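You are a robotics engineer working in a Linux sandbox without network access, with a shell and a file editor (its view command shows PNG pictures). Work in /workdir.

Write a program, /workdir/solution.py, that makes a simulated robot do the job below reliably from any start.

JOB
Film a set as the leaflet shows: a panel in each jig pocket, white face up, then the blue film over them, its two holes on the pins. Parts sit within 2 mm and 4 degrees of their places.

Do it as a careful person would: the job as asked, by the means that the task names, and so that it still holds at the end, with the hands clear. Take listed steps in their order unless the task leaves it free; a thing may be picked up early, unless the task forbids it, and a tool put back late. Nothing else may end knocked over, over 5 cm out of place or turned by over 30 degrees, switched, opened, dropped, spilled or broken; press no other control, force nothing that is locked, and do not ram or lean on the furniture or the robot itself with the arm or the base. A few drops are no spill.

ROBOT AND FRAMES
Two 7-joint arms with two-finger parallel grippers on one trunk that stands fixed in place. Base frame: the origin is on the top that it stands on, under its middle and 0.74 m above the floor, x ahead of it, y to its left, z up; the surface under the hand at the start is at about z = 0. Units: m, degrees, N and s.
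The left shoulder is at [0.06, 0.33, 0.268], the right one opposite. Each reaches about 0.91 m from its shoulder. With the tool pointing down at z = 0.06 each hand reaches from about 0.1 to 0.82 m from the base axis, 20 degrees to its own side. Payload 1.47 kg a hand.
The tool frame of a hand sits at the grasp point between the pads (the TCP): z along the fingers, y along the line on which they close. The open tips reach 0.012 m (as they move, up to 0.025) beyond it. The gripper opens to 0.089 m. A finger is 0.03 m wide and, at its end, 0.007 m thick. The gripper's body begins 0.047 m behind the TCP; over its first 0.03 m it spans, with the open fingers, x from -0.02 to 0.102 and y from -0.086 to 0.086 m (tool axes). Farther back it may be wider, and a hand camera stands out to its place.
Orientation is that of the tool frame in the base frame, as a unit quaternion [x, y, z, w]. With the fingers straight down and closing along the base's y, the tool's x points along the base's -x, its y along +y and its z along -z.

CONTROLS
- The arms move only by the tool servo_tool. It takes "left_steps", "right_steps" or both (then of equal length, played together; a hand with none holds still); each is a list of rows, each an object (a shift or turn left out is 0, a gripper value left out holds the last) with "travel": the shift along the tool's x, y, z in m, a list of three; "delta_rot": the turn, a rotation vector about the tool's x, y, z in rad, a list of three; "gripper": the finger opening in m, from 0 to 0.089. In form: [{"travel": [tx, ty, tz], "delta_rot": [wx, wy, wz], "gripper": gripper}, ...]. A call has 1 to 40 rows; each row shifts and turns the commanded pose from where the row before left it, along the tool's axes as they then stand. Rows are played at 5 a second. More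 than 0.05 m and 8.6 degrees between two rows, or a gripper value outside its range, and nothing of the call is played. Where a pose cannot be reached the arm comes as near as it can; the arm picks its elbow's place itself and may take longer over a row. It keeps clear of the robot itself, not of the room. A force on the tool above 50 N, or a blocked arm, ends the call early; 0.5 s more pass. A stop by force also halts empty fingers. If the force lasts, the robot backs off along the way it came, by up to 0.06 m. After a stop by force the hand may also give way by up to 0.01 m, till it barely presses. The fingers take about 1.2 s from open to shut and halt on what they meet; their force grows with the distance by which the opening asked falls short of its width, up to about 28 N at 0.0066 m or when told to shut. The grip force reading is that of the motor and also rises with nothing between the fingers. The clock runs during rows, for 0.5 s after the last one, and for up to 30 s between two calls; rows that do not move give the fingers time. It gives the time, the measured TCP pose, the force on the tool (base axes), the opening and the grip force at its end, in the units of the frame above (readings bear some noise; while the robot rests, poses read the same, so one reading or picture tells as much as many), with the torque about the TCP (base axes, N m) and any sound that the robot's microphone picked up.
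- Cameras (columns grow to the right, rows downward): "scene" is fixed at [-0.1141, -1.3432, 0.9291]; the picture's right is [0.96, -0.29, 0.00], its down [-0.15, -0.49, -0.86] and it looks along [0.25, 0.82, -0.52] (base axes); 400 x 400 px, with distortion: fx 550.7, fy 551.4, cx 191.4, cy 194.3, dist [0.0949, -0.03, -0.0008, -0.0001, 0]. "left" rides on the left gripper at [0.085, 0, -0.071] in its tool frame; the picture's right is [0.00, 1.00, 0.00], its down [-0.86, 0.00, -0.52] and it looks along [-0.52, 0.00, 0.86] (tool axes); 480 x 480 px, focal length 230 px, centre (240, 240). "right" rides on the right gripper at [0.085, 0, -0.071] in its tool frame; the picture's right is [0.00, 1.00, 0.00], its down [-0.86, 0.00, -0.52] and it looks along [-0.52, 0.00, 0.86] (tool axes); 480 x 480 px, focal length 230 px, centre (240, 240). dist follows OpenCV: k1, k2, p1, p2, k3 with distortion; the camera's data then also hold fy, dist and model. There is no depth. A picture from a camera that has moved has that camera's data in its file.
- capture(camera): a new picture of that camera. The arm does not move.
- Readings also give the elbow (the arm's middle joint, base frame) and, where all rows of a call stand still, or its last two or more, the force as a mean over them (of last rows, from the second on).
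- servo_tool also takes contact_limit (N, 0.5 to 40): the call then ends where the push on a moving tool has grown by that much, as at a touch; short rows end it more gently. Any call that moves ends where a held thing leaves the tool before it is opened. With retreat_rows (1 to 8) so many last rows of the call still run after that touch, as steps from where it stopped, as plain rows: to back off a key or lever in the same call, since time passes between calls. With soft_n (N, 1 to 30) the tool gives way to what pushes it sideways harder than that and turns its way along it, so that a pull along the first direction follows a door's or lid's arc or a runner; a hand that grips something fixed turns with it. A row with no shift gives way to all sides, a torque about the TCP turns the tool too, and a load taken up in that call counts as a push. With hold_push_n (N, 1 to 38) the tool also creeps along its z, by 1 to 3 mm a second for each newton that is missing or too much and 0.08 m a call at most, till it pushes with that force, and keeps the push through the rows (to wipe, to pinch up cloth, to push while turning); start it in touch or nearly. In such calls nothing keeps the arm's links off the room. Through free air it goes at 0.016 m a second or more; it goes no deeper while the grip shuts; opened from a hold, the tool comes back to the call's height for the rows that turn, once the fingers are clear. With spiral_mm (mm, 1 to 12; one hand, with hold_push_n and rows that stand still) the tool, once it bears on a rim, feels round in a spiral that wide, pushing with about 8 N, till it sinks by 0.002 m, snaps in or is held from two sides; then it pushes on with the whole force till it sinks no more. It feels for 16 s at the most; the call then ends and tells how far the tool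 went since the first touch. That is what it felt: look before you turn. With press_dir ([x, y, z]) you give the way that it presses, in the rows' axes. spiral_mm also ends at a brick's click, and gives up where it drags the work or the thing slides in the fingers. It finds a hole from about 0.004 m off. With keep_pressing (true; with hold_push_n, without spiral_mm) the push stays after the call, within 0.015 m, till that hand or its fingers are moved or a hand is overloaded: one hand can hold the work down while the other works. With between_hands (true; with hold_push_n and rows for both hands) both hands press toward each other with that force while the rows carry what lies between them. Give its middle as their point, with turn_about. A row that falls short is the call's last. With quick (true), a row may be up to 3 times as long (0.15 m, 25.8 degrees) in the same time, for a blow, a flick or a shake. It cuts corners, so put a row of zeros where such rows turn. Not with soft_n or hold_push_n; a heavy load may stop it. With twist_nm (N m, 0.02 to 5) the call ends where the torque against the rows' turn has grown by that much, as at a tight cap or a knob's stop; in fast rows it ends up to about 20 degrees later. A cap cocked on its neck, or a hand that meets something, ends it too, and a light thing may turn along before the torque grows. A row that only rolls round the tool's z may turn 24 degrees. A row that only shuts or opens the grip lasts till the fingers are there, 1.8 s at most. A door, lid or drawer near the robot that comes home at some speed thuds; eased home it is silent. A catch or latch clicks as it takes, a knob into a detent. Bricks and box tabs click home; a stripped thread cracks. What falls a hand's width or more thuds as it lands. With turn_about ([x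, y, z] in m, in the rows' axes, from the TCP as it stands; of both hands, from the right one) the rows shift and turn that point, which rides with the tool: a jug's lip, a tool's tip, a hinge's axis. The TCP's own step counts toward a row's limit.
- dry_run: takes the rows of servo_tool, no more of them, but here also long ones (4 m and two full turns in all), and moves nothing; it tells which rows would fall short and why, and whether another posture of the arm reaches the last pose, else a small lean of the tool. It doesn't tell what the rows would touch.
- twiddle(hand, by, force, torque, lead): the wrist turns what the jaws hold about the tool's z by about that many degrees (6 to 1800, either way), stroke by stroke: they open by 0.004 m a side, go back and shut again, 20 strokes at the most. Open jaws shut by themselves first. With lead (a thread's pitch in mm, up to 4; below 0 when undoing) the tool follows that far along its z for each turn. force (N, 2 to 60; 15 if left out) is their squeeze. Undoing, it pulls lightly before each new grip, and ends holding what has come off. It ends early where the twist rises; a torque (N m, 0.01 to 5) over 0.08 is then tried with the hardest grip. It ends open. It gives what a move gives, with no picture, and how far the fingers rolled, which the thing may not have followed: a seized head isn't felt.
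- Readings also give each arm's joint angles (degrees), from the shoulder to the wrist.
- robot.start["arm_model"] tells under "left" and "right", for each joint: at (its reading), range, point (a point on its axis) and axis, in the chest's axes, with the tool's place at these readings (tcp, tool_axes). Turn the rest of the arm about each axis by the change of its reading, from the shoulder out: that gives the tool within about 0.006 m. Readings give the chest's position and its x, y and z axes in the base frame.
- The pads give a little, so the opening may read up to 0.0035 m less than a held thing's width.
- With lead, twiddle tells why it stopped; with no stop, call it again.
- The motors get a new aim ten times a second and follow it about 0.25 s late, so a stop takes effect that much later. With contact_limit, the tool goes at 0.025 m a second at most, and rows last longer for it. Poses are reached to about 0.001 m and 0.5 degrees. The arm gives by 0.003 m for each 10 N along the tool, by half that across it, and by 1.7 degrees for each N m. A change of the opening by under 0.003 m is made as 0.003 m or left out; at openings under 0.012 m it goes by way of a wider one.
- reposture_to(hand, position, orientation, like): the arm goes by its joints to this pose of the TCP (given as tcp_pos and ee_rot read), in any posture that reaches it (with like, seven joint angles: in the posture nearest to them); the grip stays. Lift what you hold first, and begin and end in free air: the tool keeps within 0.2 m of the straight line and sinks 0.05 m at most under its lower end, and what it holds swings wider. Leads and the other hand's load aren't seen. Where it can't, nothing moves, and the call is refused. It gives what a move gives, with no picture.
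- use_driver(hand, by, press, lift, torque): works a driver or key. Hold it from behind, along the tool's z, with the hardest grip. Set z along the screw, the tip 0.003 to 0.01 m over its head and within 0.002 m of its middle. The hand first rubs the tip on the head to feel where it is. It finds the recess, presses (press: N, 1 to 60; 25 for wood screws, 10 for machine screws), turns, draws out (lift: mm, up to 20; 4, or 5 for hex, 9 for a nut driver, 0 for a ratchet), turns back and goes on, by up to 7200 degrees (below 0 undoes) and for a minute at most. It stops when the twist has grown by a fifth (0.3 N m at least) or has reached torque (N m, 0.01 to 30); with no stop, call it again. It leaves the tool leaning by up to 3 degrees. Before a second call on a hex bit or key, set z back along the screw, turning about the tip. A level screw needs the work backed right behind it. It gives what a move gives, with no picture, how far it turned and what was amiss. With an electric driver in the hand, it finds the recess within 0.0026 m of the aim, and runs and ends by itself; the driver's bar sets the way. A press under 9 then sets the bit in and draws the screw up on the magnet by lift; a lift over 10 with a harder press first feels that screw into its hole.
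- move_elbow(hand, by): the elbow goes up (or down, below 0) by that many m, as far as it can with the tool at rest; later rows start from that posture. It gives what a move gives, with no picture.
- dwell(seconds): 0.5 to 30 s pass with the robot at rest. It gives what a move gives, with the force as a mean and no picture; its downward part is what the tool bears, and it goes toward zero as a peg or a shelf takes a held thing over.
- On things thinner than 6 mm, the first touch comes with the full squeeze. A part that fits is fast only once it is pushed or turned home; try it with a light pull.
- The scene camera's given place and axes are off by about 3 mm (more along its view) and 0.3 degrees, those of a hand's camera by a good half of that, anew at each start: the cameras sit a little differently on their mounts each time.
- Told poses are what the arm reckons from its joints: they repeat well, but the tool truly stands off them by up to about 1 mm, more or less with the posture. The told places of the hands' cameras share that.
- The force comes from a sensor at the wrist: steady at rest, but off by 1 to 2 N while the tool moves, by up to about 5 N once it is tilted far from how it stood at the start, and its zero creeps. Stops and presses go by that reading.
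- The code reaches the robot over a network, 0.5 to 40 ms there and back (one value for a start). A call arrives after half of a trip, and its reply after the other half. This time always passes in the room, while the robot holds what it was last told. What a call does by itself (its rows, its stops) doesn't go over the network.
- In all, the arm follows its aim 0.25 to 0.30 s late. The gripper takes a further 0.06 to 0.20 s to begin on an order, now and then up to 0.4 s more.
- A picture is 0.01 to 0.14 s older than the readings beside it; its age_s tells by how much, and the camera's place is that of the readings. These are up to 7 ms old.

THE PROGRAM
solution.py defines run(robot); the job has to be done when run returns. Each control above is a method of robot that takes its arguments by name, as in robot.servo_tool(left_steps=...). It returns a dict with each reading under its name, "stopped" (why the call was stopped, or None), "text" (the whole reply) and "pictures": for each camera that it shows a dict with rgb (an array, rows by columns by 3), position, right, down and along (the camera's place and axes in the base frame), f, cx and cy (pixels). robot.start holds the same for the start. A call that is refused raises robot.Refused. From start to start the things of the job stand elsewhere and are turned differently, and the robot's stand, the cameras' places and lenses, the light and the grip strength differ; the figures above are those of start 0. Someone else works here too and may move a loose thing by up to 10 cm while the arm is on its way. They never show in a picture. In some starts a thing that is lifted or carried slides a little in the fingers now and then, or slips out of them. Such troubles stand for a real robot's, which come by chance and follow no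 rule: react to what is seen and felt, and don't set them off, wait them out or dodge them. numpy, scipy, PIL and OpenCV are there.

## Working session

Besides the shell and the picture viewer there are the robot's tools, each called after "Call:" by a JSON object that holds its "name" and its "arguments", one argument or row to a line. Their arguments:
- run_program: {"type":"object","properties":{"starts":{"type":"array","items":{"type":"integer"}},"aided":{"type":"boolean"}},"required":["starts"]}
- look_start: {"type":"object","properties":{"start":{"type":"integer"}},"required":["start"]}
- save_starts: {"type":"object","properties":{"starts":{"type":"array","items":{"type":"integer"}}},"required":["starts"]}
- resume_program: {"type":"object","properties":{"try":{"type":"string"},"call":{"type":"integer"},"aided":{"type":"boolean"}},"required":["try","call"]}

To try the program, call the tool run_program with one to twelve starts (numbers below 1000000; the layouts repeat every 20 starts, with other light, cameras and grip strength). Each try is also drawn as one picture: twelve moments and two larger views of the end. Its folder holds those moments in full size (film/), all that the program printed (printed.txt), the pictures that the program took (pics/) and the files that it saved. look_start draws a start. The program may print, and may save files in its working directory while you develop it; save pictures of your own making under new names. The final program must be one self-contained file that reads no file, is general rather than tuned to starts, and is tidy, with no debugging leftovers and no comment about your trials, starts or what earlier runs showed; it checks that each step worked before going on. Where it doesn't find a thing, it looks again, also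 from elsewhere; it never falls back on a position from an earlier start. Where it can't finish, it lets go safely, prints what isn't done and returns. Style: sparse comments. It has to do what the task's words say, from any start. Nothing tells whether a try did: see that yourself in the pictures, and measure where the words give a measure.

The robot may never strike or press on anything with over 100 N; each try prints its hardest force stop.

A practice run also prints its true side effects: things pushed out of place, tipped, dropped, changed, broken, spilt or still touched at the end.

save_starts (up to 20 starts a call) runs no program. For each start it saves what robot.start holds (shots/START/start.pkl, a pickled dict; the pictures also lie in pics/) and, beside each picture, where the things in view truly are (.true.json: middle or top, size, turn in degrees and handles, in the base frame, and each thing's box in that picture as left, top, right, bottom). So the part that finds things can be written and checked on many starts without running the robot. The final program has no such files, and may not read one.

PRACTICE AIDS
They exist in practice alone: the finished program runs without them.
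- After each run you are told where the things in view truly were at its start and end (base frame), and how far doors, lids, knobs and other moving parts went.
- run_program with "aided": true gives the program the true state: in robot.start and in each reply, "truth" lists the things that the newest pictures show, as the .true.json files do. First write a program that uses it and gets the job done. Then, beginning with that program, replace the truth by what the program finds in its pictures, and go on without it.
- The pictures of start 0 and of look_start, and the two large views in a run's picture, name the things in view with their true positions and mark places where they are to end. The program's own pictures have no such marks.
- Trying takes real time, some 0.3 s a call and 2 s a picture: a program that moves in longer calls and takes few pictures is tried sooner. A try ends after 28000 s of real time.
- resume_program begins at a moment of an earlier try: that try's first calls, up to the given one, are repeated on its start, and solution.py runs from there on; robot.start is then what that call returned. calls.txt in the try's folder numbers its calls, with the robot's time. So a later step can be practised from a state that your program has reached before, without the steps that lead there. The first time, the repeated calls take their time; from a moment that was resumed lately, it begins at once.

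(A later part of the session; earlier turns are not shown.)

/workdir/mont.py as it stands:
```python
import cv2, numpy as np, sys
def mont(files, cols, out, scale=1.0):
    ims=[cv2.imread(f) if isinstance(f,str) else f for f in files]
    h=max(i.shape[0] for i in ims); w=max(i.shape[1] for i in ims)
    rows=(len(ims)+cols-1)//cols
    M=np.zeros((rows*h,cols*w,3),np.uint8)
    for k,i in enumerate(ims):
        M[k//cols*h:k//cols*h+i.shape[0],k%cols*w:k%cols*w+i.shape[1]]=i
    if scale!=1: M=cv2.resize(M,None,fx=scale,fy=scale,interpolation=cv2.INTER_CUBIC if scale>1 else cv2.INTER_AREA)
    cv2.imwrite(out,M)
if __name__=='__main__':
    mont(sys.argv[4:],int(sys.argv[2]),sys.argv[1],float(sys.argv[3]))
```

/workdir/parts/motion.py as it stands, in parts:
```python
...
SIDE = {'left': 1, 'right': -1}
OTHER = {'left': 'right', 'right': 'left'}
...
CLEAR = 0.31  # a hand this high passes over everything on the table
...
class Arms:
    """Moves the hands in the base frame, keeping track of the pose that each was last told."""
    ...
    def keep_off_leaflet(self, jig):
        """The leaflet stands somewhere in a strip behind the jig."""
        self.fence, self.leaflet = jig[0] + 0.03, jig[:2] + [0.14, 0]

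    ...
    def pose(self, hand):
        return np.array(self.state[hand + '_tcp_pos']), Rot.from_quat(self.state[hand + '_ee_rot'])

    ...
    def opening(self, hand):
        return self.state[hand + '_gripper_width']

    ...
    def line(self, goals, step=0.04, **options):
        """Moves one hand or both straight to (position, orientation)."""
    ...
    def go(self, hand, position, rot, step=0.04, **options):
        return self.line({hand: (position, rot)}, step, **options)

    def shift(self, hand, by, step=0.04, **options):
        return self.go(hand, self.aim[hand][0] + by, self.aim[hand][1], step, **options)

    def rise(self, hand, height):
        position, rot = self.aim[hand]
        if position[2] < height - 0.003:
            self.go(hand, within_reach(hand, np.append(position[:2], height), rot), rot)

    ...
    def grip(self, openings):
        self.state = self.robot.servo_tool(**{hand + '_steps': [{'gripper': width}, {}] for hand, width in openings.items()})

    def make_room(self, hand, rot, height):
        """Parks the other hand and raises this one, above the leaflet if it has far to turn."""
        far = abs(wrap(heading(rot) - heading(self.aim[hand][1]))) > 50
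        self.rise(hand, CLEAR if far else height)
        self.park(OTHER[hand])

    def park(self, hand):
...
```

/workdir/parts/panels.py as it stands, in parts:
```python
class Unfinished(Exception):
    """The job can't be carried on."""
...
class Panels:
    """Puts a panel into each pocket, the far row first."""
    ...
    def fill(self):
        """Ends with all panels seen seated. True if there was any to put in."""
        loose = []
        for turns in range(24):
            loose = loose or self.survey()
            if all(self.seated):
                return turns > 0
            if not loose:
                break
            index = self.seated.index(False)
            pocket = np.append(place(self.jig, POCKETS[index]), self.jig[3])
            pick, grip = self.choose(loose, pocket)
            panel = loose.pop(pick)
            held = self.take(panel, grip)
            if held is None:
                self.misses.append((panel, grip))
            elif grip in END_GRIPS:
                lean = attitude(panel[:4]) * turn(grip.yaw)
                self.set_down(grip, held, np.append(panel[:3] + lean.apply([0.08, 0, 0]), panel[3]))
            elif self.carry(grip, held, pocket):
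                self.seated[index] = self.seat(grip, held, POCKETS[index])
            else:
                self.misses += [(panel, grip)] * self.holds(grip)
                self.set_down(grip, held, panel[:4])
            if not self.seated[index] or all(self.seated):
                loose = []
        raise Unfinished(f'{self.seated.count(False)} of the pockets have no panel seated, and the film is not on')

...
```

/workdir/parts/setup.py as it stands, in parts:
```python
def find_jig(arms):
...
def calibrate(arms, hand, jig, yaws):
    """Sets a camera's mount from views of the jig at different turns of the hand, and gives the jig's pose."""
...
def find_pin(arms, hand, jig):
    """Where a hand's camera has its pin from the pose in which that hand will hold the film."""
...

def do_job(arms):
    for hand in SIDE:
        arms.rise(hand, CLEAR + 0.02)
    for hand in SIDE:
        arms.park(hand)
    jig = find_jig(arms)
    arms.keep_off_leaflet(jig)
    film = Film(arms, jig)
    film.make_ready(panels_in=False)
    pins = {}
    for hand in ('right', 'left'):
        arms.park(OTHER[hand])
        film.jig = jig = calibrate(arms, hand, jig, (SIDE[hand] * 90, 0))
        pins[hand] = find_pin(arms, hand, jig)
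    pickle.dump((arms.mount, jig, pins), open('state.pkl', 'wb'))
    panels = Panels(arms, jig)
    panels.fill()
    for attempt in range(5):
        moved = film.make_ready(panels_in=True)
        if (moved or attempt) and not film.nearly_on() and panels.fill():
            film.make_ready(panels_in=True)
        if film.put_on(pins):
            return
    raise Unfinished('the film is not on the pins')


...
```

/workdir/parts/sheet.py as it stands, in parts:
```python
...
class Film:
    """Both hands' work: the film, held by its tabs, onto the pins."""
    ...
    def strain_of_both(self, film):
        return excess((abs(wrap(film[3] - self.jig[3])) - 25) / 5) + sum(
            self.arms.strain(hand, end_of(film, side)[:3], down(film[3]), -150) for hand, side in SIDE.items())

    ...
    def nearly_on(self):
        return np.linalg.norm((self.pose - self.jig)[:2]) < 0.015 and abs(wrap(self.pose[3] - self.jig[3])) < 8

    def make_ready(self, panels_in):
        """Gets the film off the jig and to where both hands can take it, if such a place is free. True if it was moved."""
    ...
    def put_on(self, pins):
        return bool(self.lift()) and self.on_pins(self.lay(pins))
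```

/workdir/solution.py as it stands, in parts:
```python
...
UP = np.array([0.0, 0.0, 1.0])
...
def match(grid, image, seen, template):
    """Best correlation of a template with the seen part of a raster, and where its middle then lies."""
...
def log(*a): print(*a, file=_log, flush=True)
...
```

```bash
cd /workdir && head -c 29000 parts/sheet.py
```

```text
SURVEY = (('right', (0.42, -0.42), -90), ('right', (0.1, -0.56), -180), ('right', (0.25, -0.2), -45),
          ('right', (0.55, -0.5), -60), ('left', (0.3, 0.1), 45), ('left', (0.3, 0.4), 90))
TAB_GRIP = 0.029  # the TCP over the film's face when it holds a tab
SPAN = 0.2105  # from TCP to TCP with the film taut
PIN_TIP = 0.0236
LOW = 0.08  # at this height the drooping sides of the spread film clear the pins
HIGH = 0.2  # and at this height it clears them even if it hangs from one tab
CARRY = 0.19  # no higher over the table: the further it falls, the harder it sticks
SIDE_BY_SIDE = 0.27  # the tray lies so far to the jig's left, the board so far to its right


def at_height(pose, z):
    return np.array([pose[0], pose[1], z, pose[3]])


def both_tabs(film, span):
    return {hand: (place(film, [0, side * span / 2, TAB_GRIP]), down(film[3])) for hand, side in SIDE.items()}


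class Film:
    """Both hands' work: the film, held by its tabs, onto the pins."""

    def __init__(self, arms, jig):
        self.arms, self.jig = arms, jig
        self.pose = None
        self.tried, self.idle = [], None

    def locate(self):
        """Finds the film, looking first where it was last known."""
        arms, views = self.arms, []
        plan, again = list(SURVEY), 2
        if self.pose is not None:
            plan[:0] = self.viewpoints(self.pose)
        while plan:
            hand, spot, yaw = plan.pop(0)
            self.free_the_way(hand)
            views = views[-2:] + [arms.look_down(hand, spot, 0.42, yaw, 15)]
            score, rough = spot_film(views, spot, 0.32)
            self.pose = read_film(views, rough) if score > 0.55 else None
            log('film', round(score, 2), mm(rough), mm(self.pose))
            if self.pose is not None:
                return
            if score > 0.45 and again:
                plan[:0], again = self.viewpoints(rough), again - 1
        raise Unfinished('the film was not found lying flat')

    def viewpoints(self, film):
        hand = 'left' if film[1] > 0 else 'right'
        return [(hand, film[:2], polar(hand, film)[1] + SIDE[hand] * yaw) for yaw in (60, 120)]

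    def free_the_way(self, hand):
        self.arms.rise(hand, CLEAR)
        self.arms.park(OTHER[hand])

    def strain_of_both(self, film):
        return excess((abs(wrap(film[3] - self.jig[3])) - 25) / 5) + sum(
            self.arms.strain(hand, end_of(film, side)[:3], down(film[3]), -150) for hand, side in SIDE.items())

    def covers_jig(self, film, margin=0.0):
        points = place(film, box_corners(np.linspace(-FILM[0], FILM[0], 9), np.linspace(-FILM[1], FILM[1], 9), [0]))
        return (np.abs(points[:, :2] - self.jig[:2]) < np.add((0.095, 0.12), margin)).all(axis=1).any()

    def resting_place(self, hand, side, flip, sides, for_both):
        """The best pose beside the jig for laying the film down with that hold on it, and its cost."""
        options = []
        for beside, dx, dy, yaw in itertools.product(sides, (-0.09, -0.06, -0.03, 0, 0.02), (-0.035, -0.02, 0), (-24, -12, 0, 12, 24)):
            goal = self.jig + [dx, beside * (SIDE_BY_SIDE + dy), 0.01, yaw]
            if self.covers_jig(goal, 0.008):
                continue
            start, end = end_of(goal, -0.4 * side)[:3], end_of(goal, side)[:3]
            near = wrist(hand, end, goal[3] + flip)
            laying = sum(self.arms.strain(hand, position, down(goal[3] + flip), near) for position in (start + UP * 0.2, end))
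            uneven = abs(dx) * 10 + abs(dy) * 10 + abs(yaw) / 30 + 4.5 * (beside > 0)
            options.append((laying + uneven + for_both * self.strain_of_both(goal), goal))
        return min(options, key=lambda option: option[0])

    def plan_move(self, sides, for_both):
        """The easiest tab, way of holding it and resting place."""
        options = []
        for side, flip in itertools.product((1, -1), (0, 180)):
            tab = end_of(self.pose, side)[:3]
            cost, goal = self.resting_place('right', side, flip, sides, for_both)
            cost += 10 * sum(np.linalg.norm((tab - other)[:2]) < 0.02 for other in self.tried)
            options.append((cost + self.arms.strain('right', tab, down(self.pose[3] + flip)), side, flip, goal))
        log('  plans', [(round(float(o[0]), 1), o[1], o[2], mm(o[3]).round().tolist()) for o in sorted(options, key=lambda option: option[0])[:1]])
        return min(options, key=lambda option: option[0])[1:]

    def reach_tab(self, hand, side, flip=0, near=None):
        """Brings the open fingers down beside a tab without pressing the film, which would stick fast. Gives its foot, or None."""
        arms, foot, views = self.arms, end_of(self.pose, side), []
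        rot = down(foot[3] + flip)
        arms.grip({hand: 0.04})
        arms.swing(hand, within_reach(hand, np.append(foot[:2], max(arms.aim[hand][0][2], 0.15)), rot), rot, near=near)
        lean = min((15, 0), key=lambda pitch: arms.strain(hand, foot[:3] + UP * 0.14, down(foot[3] + flip, pitch)) - pitch / 10)
        for height, pitch in ((0.14, lean), (0.07, lean - 15), (0.11, lean + 5), (0.08, lean - 22)):
            rot = down(foot[3] + flip, pitch)
            arms.go(hand, within_reach(hand, place(foot, [0, -side * 0.004, height]), rot), rot)
            views.append(arms.look(hand))
            foot, sure = fit_flap(views, foot, side)
            rim = fit_end(views, foot, side)
            foot[3] = foot[3] if rim is None else rim[3]
            log('  end', hand, mm(rim), mm(foot), sure)
            if sure:
                break
        else:
            return None
        rot = down(foot[3] + flip)
        arms.go(hand, foot[:3] + UP * 0.06, rot)
        if not arms.reached(hand, foot[:3] + UP * 0.06):
            return None
        if not arms.go(hand, foot[:3] + UP * TAB_GRIP, rot, 0.003, contact_limit=3.0):
            foot[2] = arms.pose(hand)[0][2] - tip_reach(0.04)
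            both('  touched', mm(foot))
        arms.settle({hand: (foot[:3] + UP * TAB_GRIP, rot)}, 0.001, 2)
        return foot

    def holds(self, hand):
        return self.arms.opening(hand) > 0.0003

    def let_go(self, *hands):
        arms = self.arms
        arms.grip({hand: 0.022 for hand in hands})
        arms.line({hand: (arms.aim[hand][0] + UP * 0.045, arms.aim[hand][1]) for hand in hands}, 0.015)

    def follow(self, ways, height, floor):
        """Raises or lowers the held tabs to a height. Each drifts along its way as it rises, and yields to the film's pull."""
        arms = self.arms
        for _ in range(80):
            shifts = {}
            for hand, way in ways.items():
                force, z = arms.force(hand) - self.idle[hand], arms.pose(hand)[0][2] - TAB_GRIP
                if np.linalg.norm(force) > 35 or not self.holds(hand):
                    return False
                most = 0.004 if z - floor < 0.015 or np.linalg.norm(force) > 4 else 0.01
                step = np.clip(height - z, -min(most, 0.006) * (force[2] < 2.5), most)
                shifts[hand] = step * (UP + way * np.clip((z - floor) / 0.03, 0, 1)) + force * [0.0003, 0.0003, 0]
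            if np.linalg.norm(force) > 4: log('    peel', [(round(1000 * arms.pose(h)[0][2]), (arms.force(h) - self.idle[h]).round().tolist()) for h in ways])
            if all(np.abs(shift).max() < 0.0012 for shift in shifts.values()):
                return True
            if not arms.pull(shifts):
                return False
        return False

    def pinch(self, *hands):
        self.idle = {hand: self.arms.force(hand) for hand in SIDE}
        self.arms.grip({hand: 0.0 for hand in hands})
        return all(self.holds(hand) for hand in hands)

    def move(self, side, flip, goal):
        """Takes the film by one tab with the right hand and lays it beside the jig."""
        self.free_the_way('right')
        self.tried.append(end_of(self.pose, side)[:3])
        if self.reach_tab('right', side, flip) is not None and self.pinch('right'):
            if self.hang('right', turn(self.pose[3]).apply([0, -side * 0.11, 0])):
                self.roll_down('right', side, flip, goal)
        self.let_go('right')

    def hang(self, hand, inward):
        """Peels the film off from its held end and draws it back behind the fence."""
        arms = self.arms
        position, rot = arms.aim[hand]
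        top = position + inward
        radius = polar(hand, top)[0]
        top[:2] += (top[:2] - SHOULDER[hand]) * (np.clip(radius, 0.23, 0.64) / radius - 1)
        floor = position[2] - TAB_GRIP
        if floor < CARRY and not self.follow({hand: (top - position) / CARRY}, CARRY, floor):
            return False
        position = arms.aim[hand][0]
        return arms.go(hand, np.array([min(position[0], arms.fence), *position[1:]]), rot, 0.02)

    def roll_down(self, hand, side, flip, goal):
        """Lays the hanging film from its free end on, drawing it straight."""
        arms, yaw = self.arms, goal[3] + flip
        start, end = end_of(goal, -0.35 * side)[:3], end_of(goal, side)[:3]
        if self.holds(hand):
            arms.swing(hand, np.append(start[:2], arms.aim[hand][0][2]), down(yaw), 0.02, wrist(hand, end, yaw))
        if self.holds(hand):
            arms.go(hand, np.append(start[:2], CARRY + TAB_GRIP), down(yaw), 0.015)
            self.idle[hand] = arms.force(hand)
            arms.go(hand, end_of(goal, 0.68 * side)[:3] + UP * (TAB_GRIP + 0.07), down(yaw), 0.012)
        laid = self.follow({hand: turn(goal[3]).apply([0, -side * 0.5, 0])}, end[2] + 0.004, end[2] - 0.005)
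        self.pose = goal if laid else np.append(arms.pose(hand)[0][:2], goal[2:])
        log('  laid', arms.opening(hand), arms.force(hand), mm(arms.pose(hand)[0] - end))

    def lift(self):
        """Peels the film off with a tab in each hand and brings it, a little slack, over the jig."""
        arms, ends = self.arms, {}
        for hand in SIDE:
            arms.park(hand)
        for hand, side in SIDE.items():
            ends[hand] = self.reach_tab(hand, side, near=-150)
            if ends[hand] is None:
                return self.let_go(*ends)
        if not self.pinch(*SIDE):
            return self.let_go(*SIDE)
        start = (ends['left'] + ends['right']) / 2
        freed = self.follow({hand: turn(start[3]).apply([0, -side * 0.2, 0]) for hand, side in SIDE.items()}, LOW, start[2])
        if not self.keeps_hold():
            return False
        if not freed:
            return self.let_go(*SIDE)
        route = [(at_height(start, LOW), 0.005)]
        if not self.nearly_on():
            tops = [at_height(start + share * (self.jig - start), HIGH) for share in (0, 0.15, 0.3, 0.45)]
            top = min(tops, key=lambda top: self.strain_of_both(top) + 20 * np.linalg.norm((top - start)[:2]))
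            route += [(top, 0.02), (at_height(self.jig, HIGH), 0.02)]
        for pose, step in route + [(at_height(self.jig, LOW), 0.02)]:
            arms.line(both_tabs(pose, SPAN - 0.005), step)
            log('  lift', mm(pose).round(), [(arms.opening(hand), arms.force(hand)) for hand in SIDE])
            if not self.keeps_hold():
                return False
        return True

    def keeps_hold(self):
        """True if both tabs are still held; else lays the film aside with the hand that has it."""
        arms, held = self.arms, [hand for hand in SIDE if self.holds(hand)]
        if len(held) == 2:
            return True
        self.let_go(*[hand for hand in SIDE if hand not in held])
        for hand in held:
            side, tab = SIDE[hand], arms.pose(hand)[0]
            if tab[2] < CARRY and np.linalg.norm(tab[:2] - end_of(self.jig, side)[:2]) < 0.03:
                self.peel_off_panel(hand)
            arms.park(OTHER[hand])
            if self.hang(hand, np.array([0, -side * 0.11, 0])):
                self.roll_down(hand, side, 0, self.resting_place(hand, side, 0, (1, -1), True)[1])
            self.let_go(hand)
        return False

    def peel_off_panel(self, hand):
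        """The dropped end sticks to the panel under it: the free hand holds that down while the other lifts the film."""
        arms, free, side = self.arms, OTHER[hand], -SIDE[hand]
        yaw = self.jig[3] - side * 90

        def tip_at(y, z):
            return place(self.jig, [0, side * y, POCKETS[0, 2] + z + tip_reach(0)])

        arms.grip({free: 0.0})
        arms.go(free, tip_at(0.17, 0.08), arms.aim[free][1])
        arms.swing(free, tip_at(0.14, 0.05), down(yaw))
        view = arms.look(free)
        ys = np.arange(0.11, -0.01, -0.001)
        lines = place(self.jig, box_corners((-0.036, -0.028, 0.03, 0.038), side * ys, [POCKETS[0, 2]])).reshape(4, -1, 3)
        edge = ys[(view.sample(view.blue, lines).mean(axis=0) > 0.4).argmax()]
        both('  film edge', edge, 'held at', mm(arms.pose(hand)[0]))
        if edge > 0.08:
            return
        y = max(edge + 0.0165, 0.075)
        arms.go(free, tip_at(y + 0.015, 0.04), down(yaw))
        arms.go(free, tip_at(y + 0.015, 0.004), down(yaw), 0.01)
        arms.go(free, tip_at(y, 0.003), down(yaw), 0.005)
        arms.go(free, tip_at(y, -0.007), down(yaw), 0.003)
        log('  press', mm(arms.pose(free)[0] - tip_at(y, 0)), arms.force(free))
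        arms.go(hand, place(self.jig, [0, -side * 0.06, HIGH + TAB_GRIP]), arms.aim[hand][1], 0.005, contact_limit=25)
        log('  peeled', mm(arms.pose(hand)[0]), arms.force(hand), arms.force(free))
        arms.go(free, tip_at(y, 0.01), down(yaw), 0.005)
        arms.go(free, tip_at(0.17, 0.08), down(yaw))

    def see_ring(self, hand, droop):
        """The ring beside a held tab, or None. Its size gives its height only roughly, so the pin's tip bounds that."""
        view = self.arms.look(hand)
        for sag in (droop, 0.0, 0.02):
            from_tab = HOLE * [1, SIDE[hand], 1] - [0, SIDE[hand] * FILM[1], TAB_GRIP + sag]
            ring = fit_ring(view, view.tcp + turn(heading(view.rot)).apply(from_tab))
            if ring is not None:
                highest = max(view.tcp[2] - TAB_GRIP - 0.012, PIN_TIP)
                return np.append(view.on_plane(view.project(ring[:3]), min(ring[2], highest))[:2], ring[2:])
        return None

    def lay(self, pins):
        """Lowers the film step by step, steering each ring onto its pin, and lets go. True if both were seen on."""
        arms = self.arms
        goals = both_tabs(at_height(self.jig, 0.06), SPAN)
        idle = {hand: arms.force(hand) for hand in SIDE}
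        droop, threaded, landed = dict.fromkeys(SIDE, 0.015), dict.fromkeys(SIDE, False), {}
        for step in range(26):
            arms.settle(goals, 0.0004, 3)
            if not self.keeps_hold():
                return False
            heights = {hand: goals[hand][0][2] - TAB_GRIP for hand in SIDE}
            for hand, height in heights.items():
                force = arms.force(hand) - idle[hand]
                shift, sink = 0.0003 * (force - np.clip(force, -2, 2)), 0.002
                ring = self.see_ring(hand, droop[hand])
                if ring is not None:
                    off = (ring[:3] - pins[hand]) * [1, 1, 0]
                    threaded[hand] = ring[2] < PIN_TIP - 0.0015 and np.linalg.norm(off) < 0.0022
                    shift, droop[hand] = shift - off * (0.5 if threaded[hand] else 1), height - ring[2]
                    sink = max(ring[2] - PIN_TIP - 0.006, 0.003 if np.linalg.norm(off) < 0.0018 else 0.001)
                landed[hand] = force[2] > 2.2 or height < 0.0165
                if height < PIN_TIP and not threaded[hand]:
                    shift, sink = shift + turn(135 * step).apply([0.0007, 0, 0]), 0.0007
                if landed[hand] or (height < PIN_TIP and threaded[hand] and not threaded[OTHER[hand]]):
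                    sink = 0
                height = max(height - sink, heights[OTHER[hand]] - 0.014)
                goals[hand] = np.append((arms.pose(hand)[0] + shift)[:2], height + TAB_GRIP), goals[hand][1]
                log('  lay', step, hand, round(heights[hand] * 1000, 1), None if ring is None else (mm(ring[:3] - pins[hand] * [1, 1, 0]).round(1), round(float(ring[3]), 2)), force.round(1), 'T' * bool(threaded[hand]), 'L' * bool(landed[hand]))
            if all(threaded.values()) and all(landed.values()):
                break
        self.let_go(*SIDE)
        self.pose = at_height(self.jig, POCKETS[0, 2])
        return all(threaded.values())

    def on_pins(self, threaded):
        """True if both rings lie down round their pins; a ring that can't be made out counts as it was last seen."""
        self.arms.park('right')
        self.arms.rise('left', 0.1)
        offs = {1: [], -1: []}
        for offset, yaw in (((-0.01, 0), 0), ((-0.04, 0), 20), ((-0.03, 0.02), 45), ((-0.03, -0.03), 30)):
            view = self.arms.look_down('left', self.jig[:2] + offset, 0.17, yaw, 10)
            for side, seen in offs.items():
                pin = place(self.jig, HOLE * [1, side, 1] + [0, 0, 0.0155])
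                ring = fit_ring(view, pin)
                if ring is not None:
                    seen.append(np.linalg.norm(view.on_plane(view.project(ring[:3]), pin[2]) - pin))
            log('  check', {side: np.array(seen) * 1000 for side, seen in offs.items()})
            if all(seen and min(seen) < 0.0022 for seen in offs.values()):
                return True
        return all(min(seen) < 0.0022 if seen else threaded for seen in offs.values())

    def nearly_on(self):
        return np.linalg.norm((self.pose - self.jig)[:2]) < 0.015 and abs(wrap(self.pose[3] - self.jig[3])) < 8

    def make_ready(self, panels_in):
        """Gets the film off the jig and to where both hands can take it, if such a place is free. True if it was moved."""
        for moves in range(5):
            self.locate()
            if panels_in and self.nearly_on():
                return moves > 0
            on_jig = self.covers_jig(self.pose)
            log('  strain', self.strain_of_both(self.pose), on_jig)
            if self.strain_of_both(self.pose) < 6 and not on_jig:
                return moves > 0
            plan = self.plan_move((1, -1), True)
            if not panels_in and plan[2][1] > self.jig[1]:
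                if not on_jig:
                    return moves > 0
                plan = self.plan_move((-1,), False)
            self.move(*plan)
        raise Unfinished('the film could not be laid out beside the jig')

    def put_on(self, pins):
        return bool(self.lift()) and self.on_pins(self.lay(pins))
```

```bash
cd /workdir && tail -c +29001 parts/sheet.py
```

```text
(no output)
```

```bash
cd /workdir && ls runs | tail -12; ls runs/056_start2 | head -20; cat ls.sh; cat dev.py; cat vm.py; ls; tail -5 runs/056_start14/printed.txt; head -12 runs/056_start14/calls.txt | cut -c1-200
```

```text
053_start10
053_start11
053_start15
053_start2
054_start0
055_start0
056_start1
056_start14
056_start16
056_start17
056_start19
056_start2
calls.txt
film
film.png
log.txt
pics
printed.txt
solution.py
state.pkl
v000_left_find_jig.pkl
v001_right_locate.pkl
v002_right_reach_tab.pkl
v003_right_reach_tab.pkl
v004_right_locate.pkl
v005_right_calibrate.pkl
v006_right_calibrate.pkl
v007_right_find_pin.pkl
v008_left_calibrate.pkl
v009_left_calibrate.pkl
v010_left_find_pin.pkl
v011_left_survey.pkl
for d in runs/$1_*; do echo "== $d"; grep -v "view\|short\|^panel\|held\|touch \|placed\|choose\|  down\|  lay \|^cal\|^mount\|^pin\|^seated\|^jig\|  end\|  lift\|^end" $d/log.txt | cut -c1-${2:-130} | head -${3:-16}; done
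import pickle,cv2,glob,numpy as np,json
from mont import mont
def L(run,n):
    return pickle.load(open(f'runs/{run}/{n}.pkl','rb'))[0]
def proj(pic,P):
    d=np.asarray(P,float)-pic['position']
    z=d@pic['along']
    return np.stack([pic['cx']+pic['f']*(d@pic['right'])/z,pic['cy']+pic['f']*(d@pic['down'])/z],-1)
def ortho(pic,x0,x1,y0,y1,z,res,grid=0.01):
    xs=np.arange(x1,x0,-res); ys=np.arange(y1,y0,-res)
    X,Y=np.meshgrid(xs,ys,indexing='ij')
    uv=proj(pic,np.stack([X,Y,np.full_like(X,z)],-1)).astype(np.float32)
    im=cv2.remap(np.ascontiguousarray(pic['rgb'][:,:,::-1]),uv[...,0]-.5,uv[...,1]-.5,cv2.INTER_CUBIC)
    if grid:
        for x in np.arange(np.ceil(x0/grid)*grid,x1,grid):
            r=int(round((x1-x)/res)); cv2.line(im,(0,r),(12,r),(0,255,255),1); cv2.putText(im,f'{x*1000:.0f}',(14,r+4),0,.35,(0,255,255))
            for y in np.arange(np.ceil(y0/grid)*grid,y1,grid):
                c=int(round((y1-y)/res)); im[max(r-1,0):r+1,max(c-1,0):c+1]=(0,0,255)
        for y in np.arange(np.ceil(y0/grid)*grid,y1,grid):
            c=int(round((y1-y)/res)); cv2.line(im,(c,0),(c,12),(0,255,255),1); cv2.putText(im,f'{y*1000:.0f}',(c-10,24),0,.35,(0,255,255))
    return im
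from lib import *
np.set_printoptions(suppress=True, precision=2, linewidth=200)
def V(run,n,m=None):
    d=glob.glob(f'runs/{run:03d}_*')[0] if isinstance(run,int) else 'runs/'+run
    t=pickle.load(open(glob.glob(f'{d}/v{n:03d}*.pkl')[0],'rb'))
    R=Rot.from_matrix(np.array([t[0]['right'],t[0]['down'],t[0]['along']]).T@CAMERA_AXES)
    return View(t[0],t[3] if len(t)>3 else (t[0]['position']-R.apply(CAMERA_PLACE),R),t[1],m if m is not None else t[2] if len(t)>2 else np.zeros(3))
def mm(p): return None if p is None else np.array(p) * ([1000, 1000, 1000, 1,1,1][:len(p)])
JIG={0:(.35,-.17),1:(.35,-.02),2:(.35,-.07),3:(.35,-.17),4:(.35,.13),5:(.35,-.17),6:(.35,-.02),7:(.35,.13),8:(.3,-.22),9:(.3,-.07),10:(.3,-.12),11:(.35,.03),12:(.35,-.17),13:(.35,.03),14:(.25,-.02),15:(.35,-.07),16:(.35,.03),17:(.3,-.12),18:(.35,-.17),19:(.25,-.07)}
def film_truth(s):
    t=[t for t in json.load(open(f'shots/{s%20}/pics/000_scene.true.json'))['things'] if t['name']=='blue tabbed film'][0]
    return np.array([t['centre'][0],t['centre'][1],0,wrap(t['yaw']+90)])
def SV(s,n): return V(f'{11 if s<30 else 12:03d}_start{s}',n)
import sys,cv2,numpy as np
from dev import *
run=sys.argv[1]; ns=[int(a) for a in sys.argv[2:]]
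ims=[]
for n in ns:
    im=V(run,n).rgb[:400,:,::-1].copy(); cv2.putText(im,str(n),(5,20),0,.7,(0,255,255),2); ims.append(im)
while len(ims)%3: ims.append(0*ims[0])
cv2.imwrite('v/a.png',np.vstack([np.hstack(ims[i:i+3]) for i in range(0,len(ims),3)]))
build.sh
dev.py
job_a.py
job_d.py
job_e1.py
job_e2.py
job_e3.py
job_e4.py
job_f1.py
job_f2.py
job_f3.py
job_f4.py
job_f5.py
job_f6.py
job_g1.py
job_g2.py
job_g3.py
job_h1.py
job_h2.py
job_h3.py
job_h4.py
job_h5.py
job_r1.py
job_r2.py
job_x.py
lib.py
log.txt
ls.sh
mont.py
param.txt
parts
parts_old_041
pics
pm.py
runs
shots
solution.py
start0
t1.py
t10.py
t11.py
t12.py
t2.py
t3.py
t4.py
t5.py
t6.py
t7.py
t8.py
t9.py
v
vm.py
  [short] right [189.86 298.3   63.  ] 215.5 0.2 (row 2: the arm would meet the other arm; short by 0.026 m and 0.0 degrees) [45.9, 21.3, 37.3, 92.3, -11.7, 51.0, -5.4]
Done: six panels are seated and the film lies on both pins.
1 1.0 s servo_tool
2 2.1 s servo_tool
3 5.3 s servo_tool
4 6.9 s move_elbow
5 11.0 s servo_tool
6 12.2 s move_elbow
7 17.0 s servo_tool
8 17.0 s capture
9 21.6 s servo_tool
10 22.8 s move_elbow
11 25.3 s servo_tool
12 25.3 s capture
```

View /workdir/start0/pics/000_scene.png

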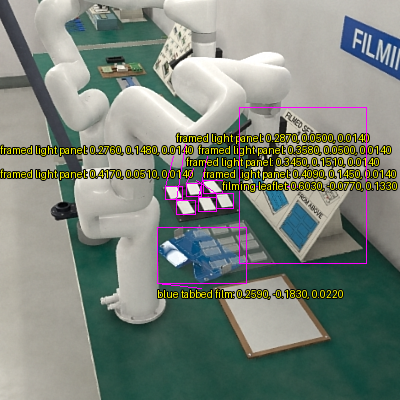

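```bash
cd /workdir && cat job_x.py; echo ------; cat job_h5.py; echo -----; cat param.txt; bash ls.sh 056 150 30 | head -90; python -m pyflakes --version; python -m flake8 --version; python -m pylint --version
```

```text
def truth(robot, hand, show=True):
    r = robot.capture(camera=hand)
    _count[0] += 1
    cv2.imwrite(f'p{_count[0]:02d}.png', r['pictures'][hand]['rgb'][:, :, ::-1])
    t = r.get('truth')
    t = t['things'] if isinstance(t, dict) and 'things' in t else t
    log('   p%02d' % _count[0], [(x['name'][:1], *(np.array(x['centre']) * 1000).round().astype(int).tolist()) for x in t if 'leaf' not in x['name']])


def begin(robot):
    arms = Arms(robot)
    arms.mount, jig, pins = pickle.load(open('/workdir/runs/022_start18/state.pkl', 'rb'))
    arms.keep_off_leaflet(jig)
    return arms, jig, pins, Film(arms, jig)
------


def truth(robot, hand, show=True):
    r = robot.capture(camera=hand)
    _count[0] += 1
    cv2.imwrite(f'p{_count[0]:02d}.png', r['pictures'][hand]['rgb'][:, :, ::-1])
    t = r.get('truth')
    t = t['things'] if isinstance(t, dict) and 'things' in t else t
    log('   p%02d' % _count[0], [(x['name'][:1], *(np.array(x['centre']) * 1000).round().astype(int).tolist()) for x in t if 'leaf' not in x['name']])


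def begin(robot):
    arms = Arms(robot)
    arms.mount, jig, pins = pickle.load(open('/workdir/runs/022_start18/state.pkl', 'rb'))
    arms.keep_off_leaflet(jig)
    return arms, jig, pins, Film(arms, jig)


def run(robot):
    arms, jig, pins, film = begin(robot)
    h, free = PARAM
    arms.line(both_tabs(jig + [0, 0, h, 0], SPAN - 0.005))
    arms.grip({free: 0.02})
    film.let_go(free)
    film.peel_off_panel(OTHER[free])
    arms.rise(OTHER[free], CLEAR)
    truth(robot, free)
-----
0.10,'right'
== runs/056_start1
film 0.77 [ 220. -536.    5.   10.] [ 218.61 -536.74    2.73 -171.17]
  strain 1045.5798196263072 False
  plans [(0.8, 1, 0, [352.0, -270.0, 10.0, -12.0])]
    peel [(31, [2.0, -2.0, -8.0])]
    peel [(33, [-0.0, 1.0, -14.0])]
    peel [(37, [-0.0, 3.0, -17.0])]
    peel [(44, [-2.0, 5.0, -8.0])]
    peel [(49, [-2.0, 3.0, -9.0])]
    peel [(53, [-1.0, 3.0, -9.0])]
    peel [(57, [0.0, 2.0, -10.0])]
    peel [(62, [0.0, 3.0, -12.0])]
    peel [(66, [0.0, 3.0, -13.0])]
    peel [(70, [0.0, 2.0, -14.0])]
    peel [(105, [1.0, 3.0, -4.0])]
    peel [(144, [1.0, 4.0, -8.0])]
    peel [(61, [-0.0, -6.0, -1.0])]
    peel [(57, [-0.0, -4.0, -0.0])]
    peel [(53, [-1.0, -4.0, -0.0])]
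    peel [(44, [-1.0, -4.0, 0.0])]
  laid 0.0008 [-1.1 -2.5 -0.2] [ -3.14 -13.28  33.1 ]
film 0.93 [ 352. -282.    5.  -10.] [ 352.42 -281.87    9.37  -11.91]
  strain 0.41808298690132384 False
film 0.92 [ 352.42 -281.87    5.    -10.  ] [ 352.6  -282.87   10.27  -11.93]
  strain 0.4336707904450745 False
    peel [(34, [-1.0, -3.0, -0.0]), (34, [2.0, 5.0, 0.0])]
  check {1: array([1.21]), -1: array([0.58])}
== runs/056_start14
film 0.92 [ 408. -360.    5.   82.] [ 409.87 -360.53    3.59   82.23]
  strain 182.20425498281972 False
  plans [(9.0, 1, 180, [270.0, -270.0, 10.0, 12.0])]
    peel [(60, [2.0, -6.0, -1.0])]
    peel [(56, [1.0, -4.0, -0.0])]
  laid 0.0008 [ 1.  -3.4  0.1] [  3.14 -11.88  33.2 ]
film 0.84 [ 274. -282.    5.   10.] [ 273.81 -280.12    7.89   11.84]
  strain 5.877085212192474 False
film 0.84 [ 273.81 -280.12    5.     10.  ] [ 272.74 -280.32    8.84   11.89]
  strain 5.977349003738796 False
  check {1: array([0.76]), -1: array([0.98])}
== runs/056_start16
film 0.9 [ 440. -500.    5.  -70.] [ 440.62 -498.35    7.35  -70.43]
  strain 176.35183566729052 False
  plans [(0.4, -1, 0, [350.0, -240.0, 10.0, -12.0])]
    peel [(31, [3.0, -3.0, -8.0])]
    peel [(32, [4.0, -2.0, -13.0])]
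    peel [(34, [4.0, -1.0, -16.0])]
    peel [(38, [6.0, -0.0, -18.0])]
    peel [(46, [-2.0, 2.0, -6.0])]
    peel [(50, [-2.0, 2.0, -7.0])]
    peel [(57, [3.0, 4.0, -11.0])]
    peel [(61, [2.0, 1.0, -10.0])]
    peel [(65, [1.0, 1.0, -11.0])]
    peel [(69, [1.0, 2.0, -12.0])]
    peel [(73, [2.0, 2.0, -13.0])]
    peel [(73, [1.0, 5.0, -1.0])]
    peel [(63, [1.0, 7.0, -1.0])]
    peel [(54, [1.0, 6.0, -0.0])]
  laid 0.0008 [1. 2. 0.] [ 3.24 13.88 33.9 ]
film 0.85 [ 358. -224.    5.  -10.] [ 356.88 -224.95   11.98  -11.75]
  strain 0 False
film 0.9 [ 352.88 -228.95    5.    -10.  ] [ 354.5  -226.81   12.2   -11.78]
  strain 0 False
    peel [(35, [0.0, -3.0, 0.0]), (35, [0.0, 6.0, 0.0])]
  check {1: array([0.44]), -1: array([0.64])}
== runs/056_start17
film 0.11 [ 448. -264.    5.  -90.] None
film 0.81 [  24. -544.    5.   42.] [  21.42 -543.75    2.69 -136.87]
  strain 667.0122131734067 False
  plans [(4.6, 1, 0, [300.0, 152.0, 10.0, 0.0])]
film 0.83 [  21.42 -543.75    5.     42.  ] [  21.9  -544.49   -1.71 -137.18]
  strain 670.7863990245781 False
  plans [(4.6, 1, 0, [301.0, 151.0, 10.0, 0.0])]
    peel [(31, [-1.0, -1.0, -8.0])]
    peel [(34, [-0.0, -0.0, -14.0])]
    peel [(36, [-1.0, 2.0, -17.0])]
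    peel [(44, [-2.0, 6.0, -8.0])]
    peel [(48, [-2.0, 4.0, -8.0])]
    peel [(53, [0.0, 4.0, -8.0])]
    peel [(57, [-2.0, 0.0, -8.0])]
    peel [(60, [0.0, 0.0, -8.0])]
    peel [(63, [0.0, 1.0, -9.0])]
    peel [(66, [-2.0, 0.0, -11.0])]
    peel [(70, [-5.0, 5.0, -7.0])]
    peel [(79, [4.0, 4.0, 0.0])]
    peel [(139, [-2.0, 3.0, -5.0])]
    peel [(54, [-1.0, -5.0, 0.0])]
    peel [(50, [-1.0, -5.0, 1.0])]
    peel [(49, [-1.0, -6.0, 5.0])]
    peel [(50, [1.0, -2.0, 4.0])]
  laid 0.0013 [ 0.7 -2.9  3.9] [ -0.66 -10.04  39.8 ]
python3.13: No module named pyflakes
python3.13: No module named flake8
python3.13: No module named pylint
```

```bash
cd /workdir && ls runs | grep "start0$\|start20$"; for r in 053 054 055; do echo "== $r"; cut -c1-160 runs/${r}_start0/log.txt | grep -v "view" | head -40; done; ls runs/053_start0
```

```text
011_start20
019_start0
021_start0
053_start0
054_start0
055_start0
== 053
jig 0.5074013 [ 350. -170.    0.    0.]
film 0.41 [ 264. -264.    5.  -90.] None
film 0.19 [ 264. -316.    5.  -90.] None
film 0.78 [ 258. -180.    5.   22.] [ 258.49 -181.      2.22   21.43]
  strain 2.13574225579747 True
  plans [(4.5, 1, 0, [350.0, 100.0, 10.0, 0.0])]
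  plans [(0.4, 1, 0, [350.0, -440.0, 10.0, 0.0])]
  end right [218.79 -82.01   3.25  21.09] [219.6  -81.86   2.21  21.09] False
  end right [219.28 -82.04   3.58  21.17] [218.42 -82.53   6.49  21.17] True
    peel [(35, [4.0, -5.0, 0.0])]
    peel [(35, [5.0, 2.0, -15.0])]
    peel [(35, [5.0, 6.0, -24.0])]
    peel [(36, [4.0, 3.0, -30.0])]
    peel [(39, [-2.0, 4.0, -31.0])]
    peel [(44, [-2.0, -2.0, -30.0])]
    peel [(49, [-2.0, -2.0, -30.0])]
    peel [(53, [-3.0, 3.0, -31.0])]
film 0.74 [ 258.49 -181.      5.     22.  ] [ 258.04 -180.75    4.56   21.37]
  strain 2.156260597997791 True
  plans [(5.0, -1, 0, [350.0, 100.0, 10.0, 0.0])]
  plans [(0.5, -1, 0, [350.0, -440.0, 10.0, 0.0])]
  end right [ 296.01 -281.55    4.26   21.74] [ 296.38 -281.19    4.28   21.74] False
  end right [ 295.51 -280.38    4.75   22.51] [ 295.59 -280.98    6.14   22.51] True
  touched [ 295.59 -280.98   14.53   22.51]
    peel [(44, [-6.0, 22.0, 4.0])]
    peel [(44, [2.0, 2.0, -9.0])]
    peel [(44, [7.0, 2.0, -22.0])]
    peel [(44, [8.0, 3.0, -33.0])]
film 0.74 [ 258.04 -180.75    5.     22.  ] [ 257.91 -180.44    4.42   21.42]
  strain 2.1483636706870737 True
  plans [(14.5, 1, 0, [350.0, 100.0, 10.0, 0.0])]
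  plans [(10.4, 1, 0, [350.0, -440.0, 10.0, 0.0])]
  end right [218.87 -82.38   3.41  21.14] [219.16 -82.85   4.29  21.14] False
  end right [219.18 -82.28   3.31  21.15] [218.65 -82.76   5.72  21.15] True
    peel [(35, [4.0, -5.0, 1.0])]
    peel [(35, [3.0, 2.0, -12.0])]
    peel [(35, [2.0, 6.0, -22.0])]
    peel [(36, [3.0, 6.0, -28.0])]
    peel [(38, [3.0, 5.0, -30.0])]
    peel [(40, [1.0, 3.0, -31.0])]
== 054
first
   push 3 [ 2. -3. -0.] [ 13.4   2.4 -25.5] [0.04, -0.21, 0.1] 0.0012 None
   dwell [  9.   -0.7 -15.5] [ 2. -3.  3.]
   dwell [ 7.4 -2.9 -8.2] [ 2. -3.  5.]
  [short] right [218.2 -82.8  35.6] 5.1 0.3  [17.7, -11.9, 45.0, 164.1, 19.7, 25.2, -157.2]
   push 19 [ 19. -49.  20.] [ 0.  -0.2  0.2] [0.02, 0.01, 0.0] 0.04 None
after pry in
   push 3 [ 1. -3. -0.] [ 13.5   2.6 -24.9] [0.09, -0.16, 0.1] 0.0012 None
  [short] right [218.2 -82.8  35.6] 8.9 0.6  [20.5, -13.0, 41.9, 164.1, 19.7, 26.3, -156.9]
   push 19 [-20.  56.  27.] [-0.1 -0.4  0.2] [0.07, -0.01, 0.01] 0.04 None
after pry out
   push 9 [-0. -1. 20.] [-0.2 -0.3  0. ] [0.04, -0.02, -0.01] 0.026 None
   push 7 [ 1. -4. -0.] [ 3.6 -7.6  3.1] [-0.04, -0.02, -0.72] 0.0068 None
  [short] right [218.2 -82.8  35.6] 4.1 1.8  [22.6, -10.1, 39.0, 164.2, 16.7, 24.0, -156.9]
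after twist
   push 3 [ 2. -3.  0.] [ 16.9  -5.3 -21.3] [-0.06, -0.3, -0.27] 0.0012 None
  [short] right [218.2 -82.8  35.6] 10.6 1.2  [24.1, -12.2, 38.3, 164.0, 18.4, 26.0, -157.0]
   push 7 [ 0. -1.  8.] [ 15.4 -17.    0.4] [-0.26, -0.31, 0.56] 0.0072 None
  [short] right [218.2 -82.8  35.6] 8.1 1.1  [24.1, -9.7, 37.9, 164.1, 17.2, 23.8, -154.8]
after twist
   push 0 [ 1. -3.  0.] [ 19.1 -21.9  -3.2] [-0.29, -0.37, 0.31] 0.0012 None
  [short] right [218.2 -82.8  35.6] 11.3 1.0  [24.6, -9.8, 37.8, 163.8, 17.1, 23.9, -154.4]
   push 0 [ 1. -2.  2.] [ 22.  -30.3   5. ] [-0.52, -0.32, 0.33] 0.0012 None
   push 7 [-4. -4. -0.] [  4.  -35.5  19.7] [-0.62, 0.11, 0.02] 0.0012 None
   push 0 [-4. -4. -0.] [  5.6 -31.6   7. ] [-0.49, -0.04, 0.04] 0.0012 None
  [short] right [218.2 -82.8  35.6] 16.0 2.2  [82.0, -9.1, -25.7, 164.0, -7.9, 22.2, -138.3]
after roll
   push 6 [ 6. -1. 17.] [-1.7 -2.1  0.2] [-0.02, 0.12, 0.07] 0.0008 stopped in row 1 (right hand): the held thing left the tool; the commanded pose is now the m
   push 5 [ 1. -3. -1.] [  8.9   0.  -12.4] [0.01, 0.07, 0.2] 0.0012 None
   push 7 [ 6. -1.  2.] [ 15.6  -1.8 -15.6] [0.23, -0.64, 0.2] 0.0012 None
   push 0 [ 6. -1.  2.] [ 17.2   0.8 -22.9] [0.22, -0.57, 0.2] 0.0012 None
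  [short] right [218.2 -82.8  35.6] 8.8 0.9  [80.3, -10.8, -24.5, 164.6, -8.5, 26.0, -137.2]
after roll
   push 4 [-4. -5.  5.] [ 13.7  -2.7 -24.8] [0.01, -0.14, 0.05] 0.0012 None
  [short] right [218.2 -82.8  35.6] 12.2 0.7  [79.6, -11.3, -23.9, 164.4, -9.4, 25.3, -136.5]
== 055
   push 9 [-6. -5.  2.] [33.5  0.2 -8.5] [-0.04, -0.57, 0.04] 0.0012 None
  [short] right [218.2 -82.8  35.6] 12.4 1.8  [16.6, -11.8, 47.1, 164.5, 22.5, 26.6, -158.7]
after slide
   push 3 [-10.  -7.  -2.] [ 18.3  -3.4 -23.9] [-0.09, -0.12, -0.06] 0.0012 None
  [short] right [218.2 -82.8  35.6] 10.0 0.6  [16.9, -13.2, 46.2, 163.6, 22.0, 27.0, -159.3]
   push 13 [ 10. -24.  15.] [-18.   32.2 -11.2] [0.41, 0.15, -0.11] 0.046 None
after pry in
   push 3 [ 1. -3.  0.] [ 13.4   2.1 -25. ] [0.06, -0.22, 0.11] 0.0012 None
  [short] right [218.2 -82.8  35.6] 8.5 0.6  [18.0, -13.0, 44.4, 163.6, 20.5, 27.5, -157.9]
   push 9 [-8. 20. 15.] [ 22.4 -33.7   4.5] [-0.7, -0.43, 0.3] 0.0476 None
after pry out
   push 3 [ 1. -3.  0.] [ 15.3  -2.8 -23.4] [-0.06, -0.2, 0.04] 0.0012 None
  [short] right [218.2 -82.8  35.6] 9.4 0.3  [19.5, -12.8, 42.8, 163.8, 20.5, 26.8, -157.9]
calls.txt
film
film.png
log.txt
pics
printed.txt
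solution.py
v000_left_find_jig.pkl
v001_right_locate.pkl
v002_right_locate.pkl
v003_right_locate.pkl
v004_right_reach_tab.pkl
v005_right_reach_tab.pkl
v006_right_locate.pkl
v007_right_reach_tab.pkl
v008_right_reach_tab.pkl
v009_right_locate.pkl
v010_right_reach_tab.pkl
v011_right_reach_tab.pkl
v012_right_locate.pkl
v013_right_reach_tab.pkl
v014_right_reach_tab.pkl
v015_right_locate.pkl
v016_right_reach_tab.pkl
v017_right_reach_tab.pkl
```

```bash
cd /workdir && python vm.py 053_start0 3 4 5 7 8 0
```

```text
(no output)
```

View /workdir/v/a.png

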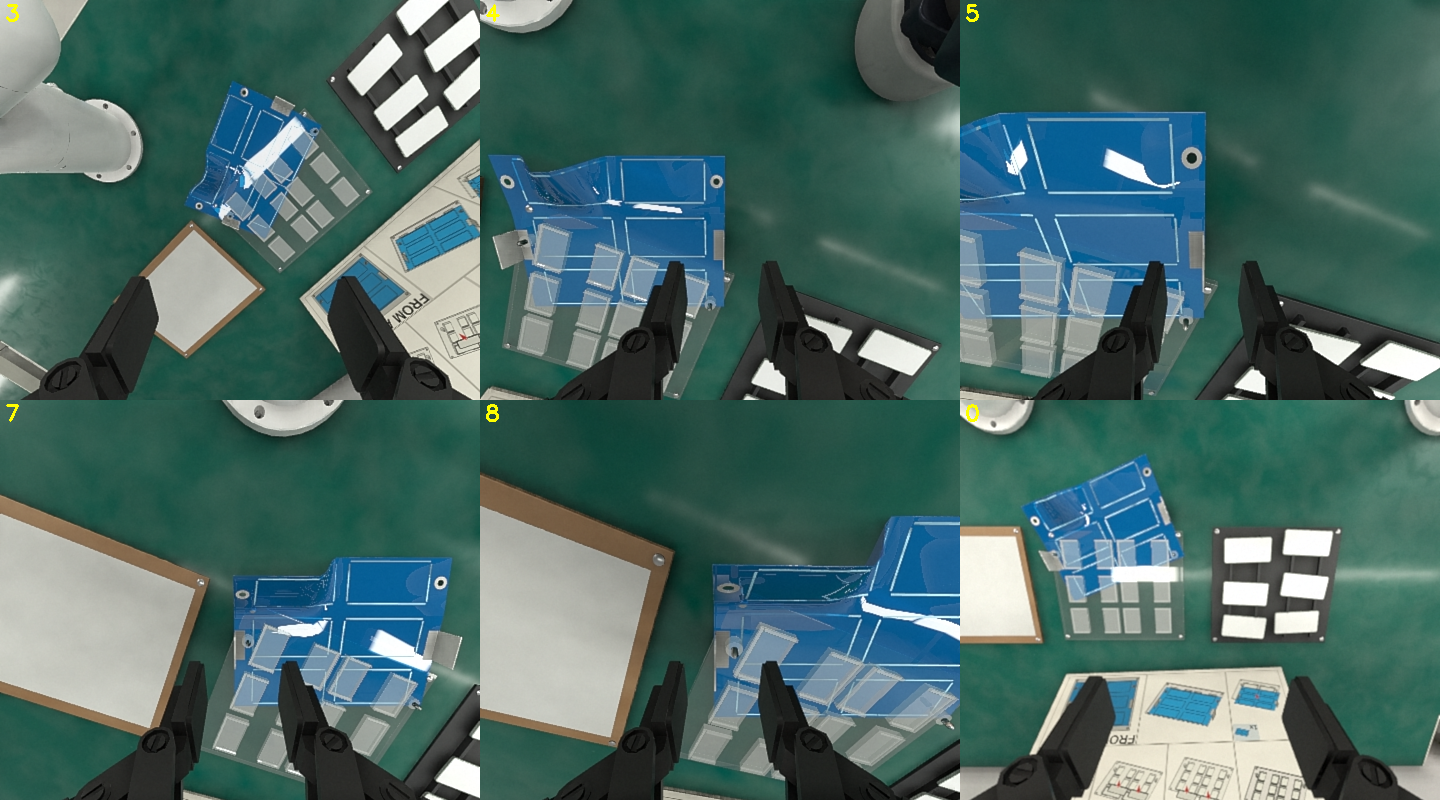

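```bash
cd /workdir && cp -r parts parts_056 && python - <<'EOF'
import re
def sub(path, old, new):
    s = open(path).read()
    assert s.count(old) == 1, (path, old, s.count(old))
    open(path, 'w').write(s.replace(old, new))

sub('parts/sheet.py', """            if self.strain_of_both(self.pose) < 6 and not on_jig:
""", """            if self.strain_of_both(self.pose) < (8 if self.tried else 6) and not on_jig:
""")
sub('parts/motion.py', '''    def make_room(self, hand, rot, height):''', '''    def put_down(self):
        """Lowers whatever is held until it touches, and lets go."""
        self.aim = {hand: self.pose(hand) for hand in SIDE}
        held = [hand for hand in SIDE if self.state[hand + '_gripper_force'] > 4]
        if held:
            self.line({hand: (np.append(self.aim[hand][0][:2], 0.02), self.aim[hand][1]) for hand in held}, 0.005, contact_limit=2.5)
            self.grip({hand: min(self.opening(hand) + 0.015, 0.089) for hand in held})
            for hand in held:
                self.shift(hand, UP * 0.04, 0.015)

    def make_room(self, hand, rot, height):''')
sub('parts/panels.py', """raise Unfinished(f'{self.seated.count(False)} of the pockets have no panel seated, and the film is not on')""",
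    """raise Unfinished(f'{self.seated.count(False)} of the pockets could not be filled')""")
s = open('parts/setup.py').read()
s = s[:s.index('def do_job')] + '''def prepare(arms):
    """Finds the jig, clears it of the film and measures it with both cameras. Gives the film and the pins' places."""
    for hand in SIDE:
        arms.rise(hand, CLEAR + 0.02)
    for hand in SIDE:
        arms.park(hand)
    jig = find_jig(arms)
    arms.keep_off_leaflet(jig)
    film = Film(arms, jig)
    film.make_ready(panels_in=False)
    pins = {}
    for hand in ('right', 'left'):
        arms.park(OTHER[hand])
        film.jig = calibrate(arms, hand, film.jig, (SIDE[hand] * 90, 0))
        pins[hand] = find_pin(arms, hand, film.jig)
    log(pickle.dump((arms.mount, film.jig, pins), open('state.pkl', 'wb')))
    return film, pins


def cover(panels, film, pins):
    """Puts the film on, checking the panels again whenever it has been carried past them."""
    for attempt in range(5):
        moved = film.make_ready(panels_in=True)
        if (moved or attempt) and not film.nearly_on() and panels.fill():
            film.make_ready(panels_in=True)
        if film.put_on(pins):
            return
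    raise Unfinished('it could not be brought onto them')


def run(robot):
    arms = Arms(robot)
    missing = 'the panels are not all seated and the film is not on the pins'
    try:
        film, pins = prepare(arms)
        panels = Panels(arms, film.jig)
        panels.fill()
        missing = 'the film is not on the pins'
        cover(panels, film, pins)
        print('Done: six panels are seated and the film lies on both pins.')
    except (Unfinished, robot.Refused, ValueError, cv2.error) as reason:
        print(f'Not done: {missing} ({reason}).')
        arms.put_down()
    for hand in SIDE:
        arms.park(hand)
'''
open('parts/setup.py', 'w').write(s)
EOF
cat > clean.py <<'EOF'
"""Builds the final solution.py: the parts without the development logging."""
import ast, re
src = ''.join(open(f'parts/{n}.py').read() for n in 'view jig film motion panels sheet setup'.split())
lines = [l for l in src.split('\n') if not re.match(r'\s*(if .*: )?(log|both)\(', l)]
src = re.sub(r'\n{4,}', '\n\n\n', '\n'.join(lines))
open('solution.py', 'w').write(src)
tree = ast.parse(src)
used = {n.id for n in ast.walk(tree) if isinstance(n, ast.Name) and isinstance(n.ctx, ast.Load)} | {n.attr for n in ast.walk(tree) if isinstance(n, ast.Attribute) and isinstance(n.ctx, ast.Load)}
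defined = {n.id for n in ast.walk(tree) if isinstance(n, ast.Name) and isinstance(n.ctx, ast.Store)} | {n.attr for n in ast.walk(tree) if isinstance(n, ast.Attribute) and isinstance(n.ctx, ast.Store)} | {n.name for n in ast.walk(tree) if isinstance(n, (ast.FunctionDef, ast.ClassDef))}
print('unused', defined - used)
for f in ast.walk(tree):
    if isinstance(f, ast.FunctionDef):
        loads = {n.id for n in ast.walk(f) if isinstance(n, ast.Name) and isinstance(n.ctx, ast.Load)}
        stores = {n.id for n in ast.walk(f) if isinstance(n, ast.Name) and isinstance(n.ctx, ast.Store)} | {a.arg for a in f.args.args}
        if stores - loads - {'_', 'self'}: print(f.name, stores - loads - {'_', 'self'})
print(len(lines), 'lines;', [(i + 1, len(l)) for i, l in enumerate(src.split('\n')) if len(l) > 120])
print('leftovers', re.findall(r'.*(?:\bmm\(|\blog\(|\bboth\(|pickle|open\().*', src.replace('np.log(', '')))
EOF
python clean.py; python -c "import solution"
```

```text
unused {'__init__', '_', 'run'}
1224 lines; [(218, 121), (263, 130), (323, 127), (358, 124), (362, 128), (371, 122), (382, 126), (393, 121), (415, 135), (472, 127), (491, 125), (532, 128), (538, 126), (566, 130), (567, 138), (572, 130), (578, 123), (590, 125), (597, 133), (649, 131), (732, 130), (751, 128), (752, 122), (801, 125), (878, 135), (884, 126), (900, 131), (905, 128), (935, 127), (1004, 124), (1037, 121), (1049, 121), (1126, 123)]
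leftovers []
```

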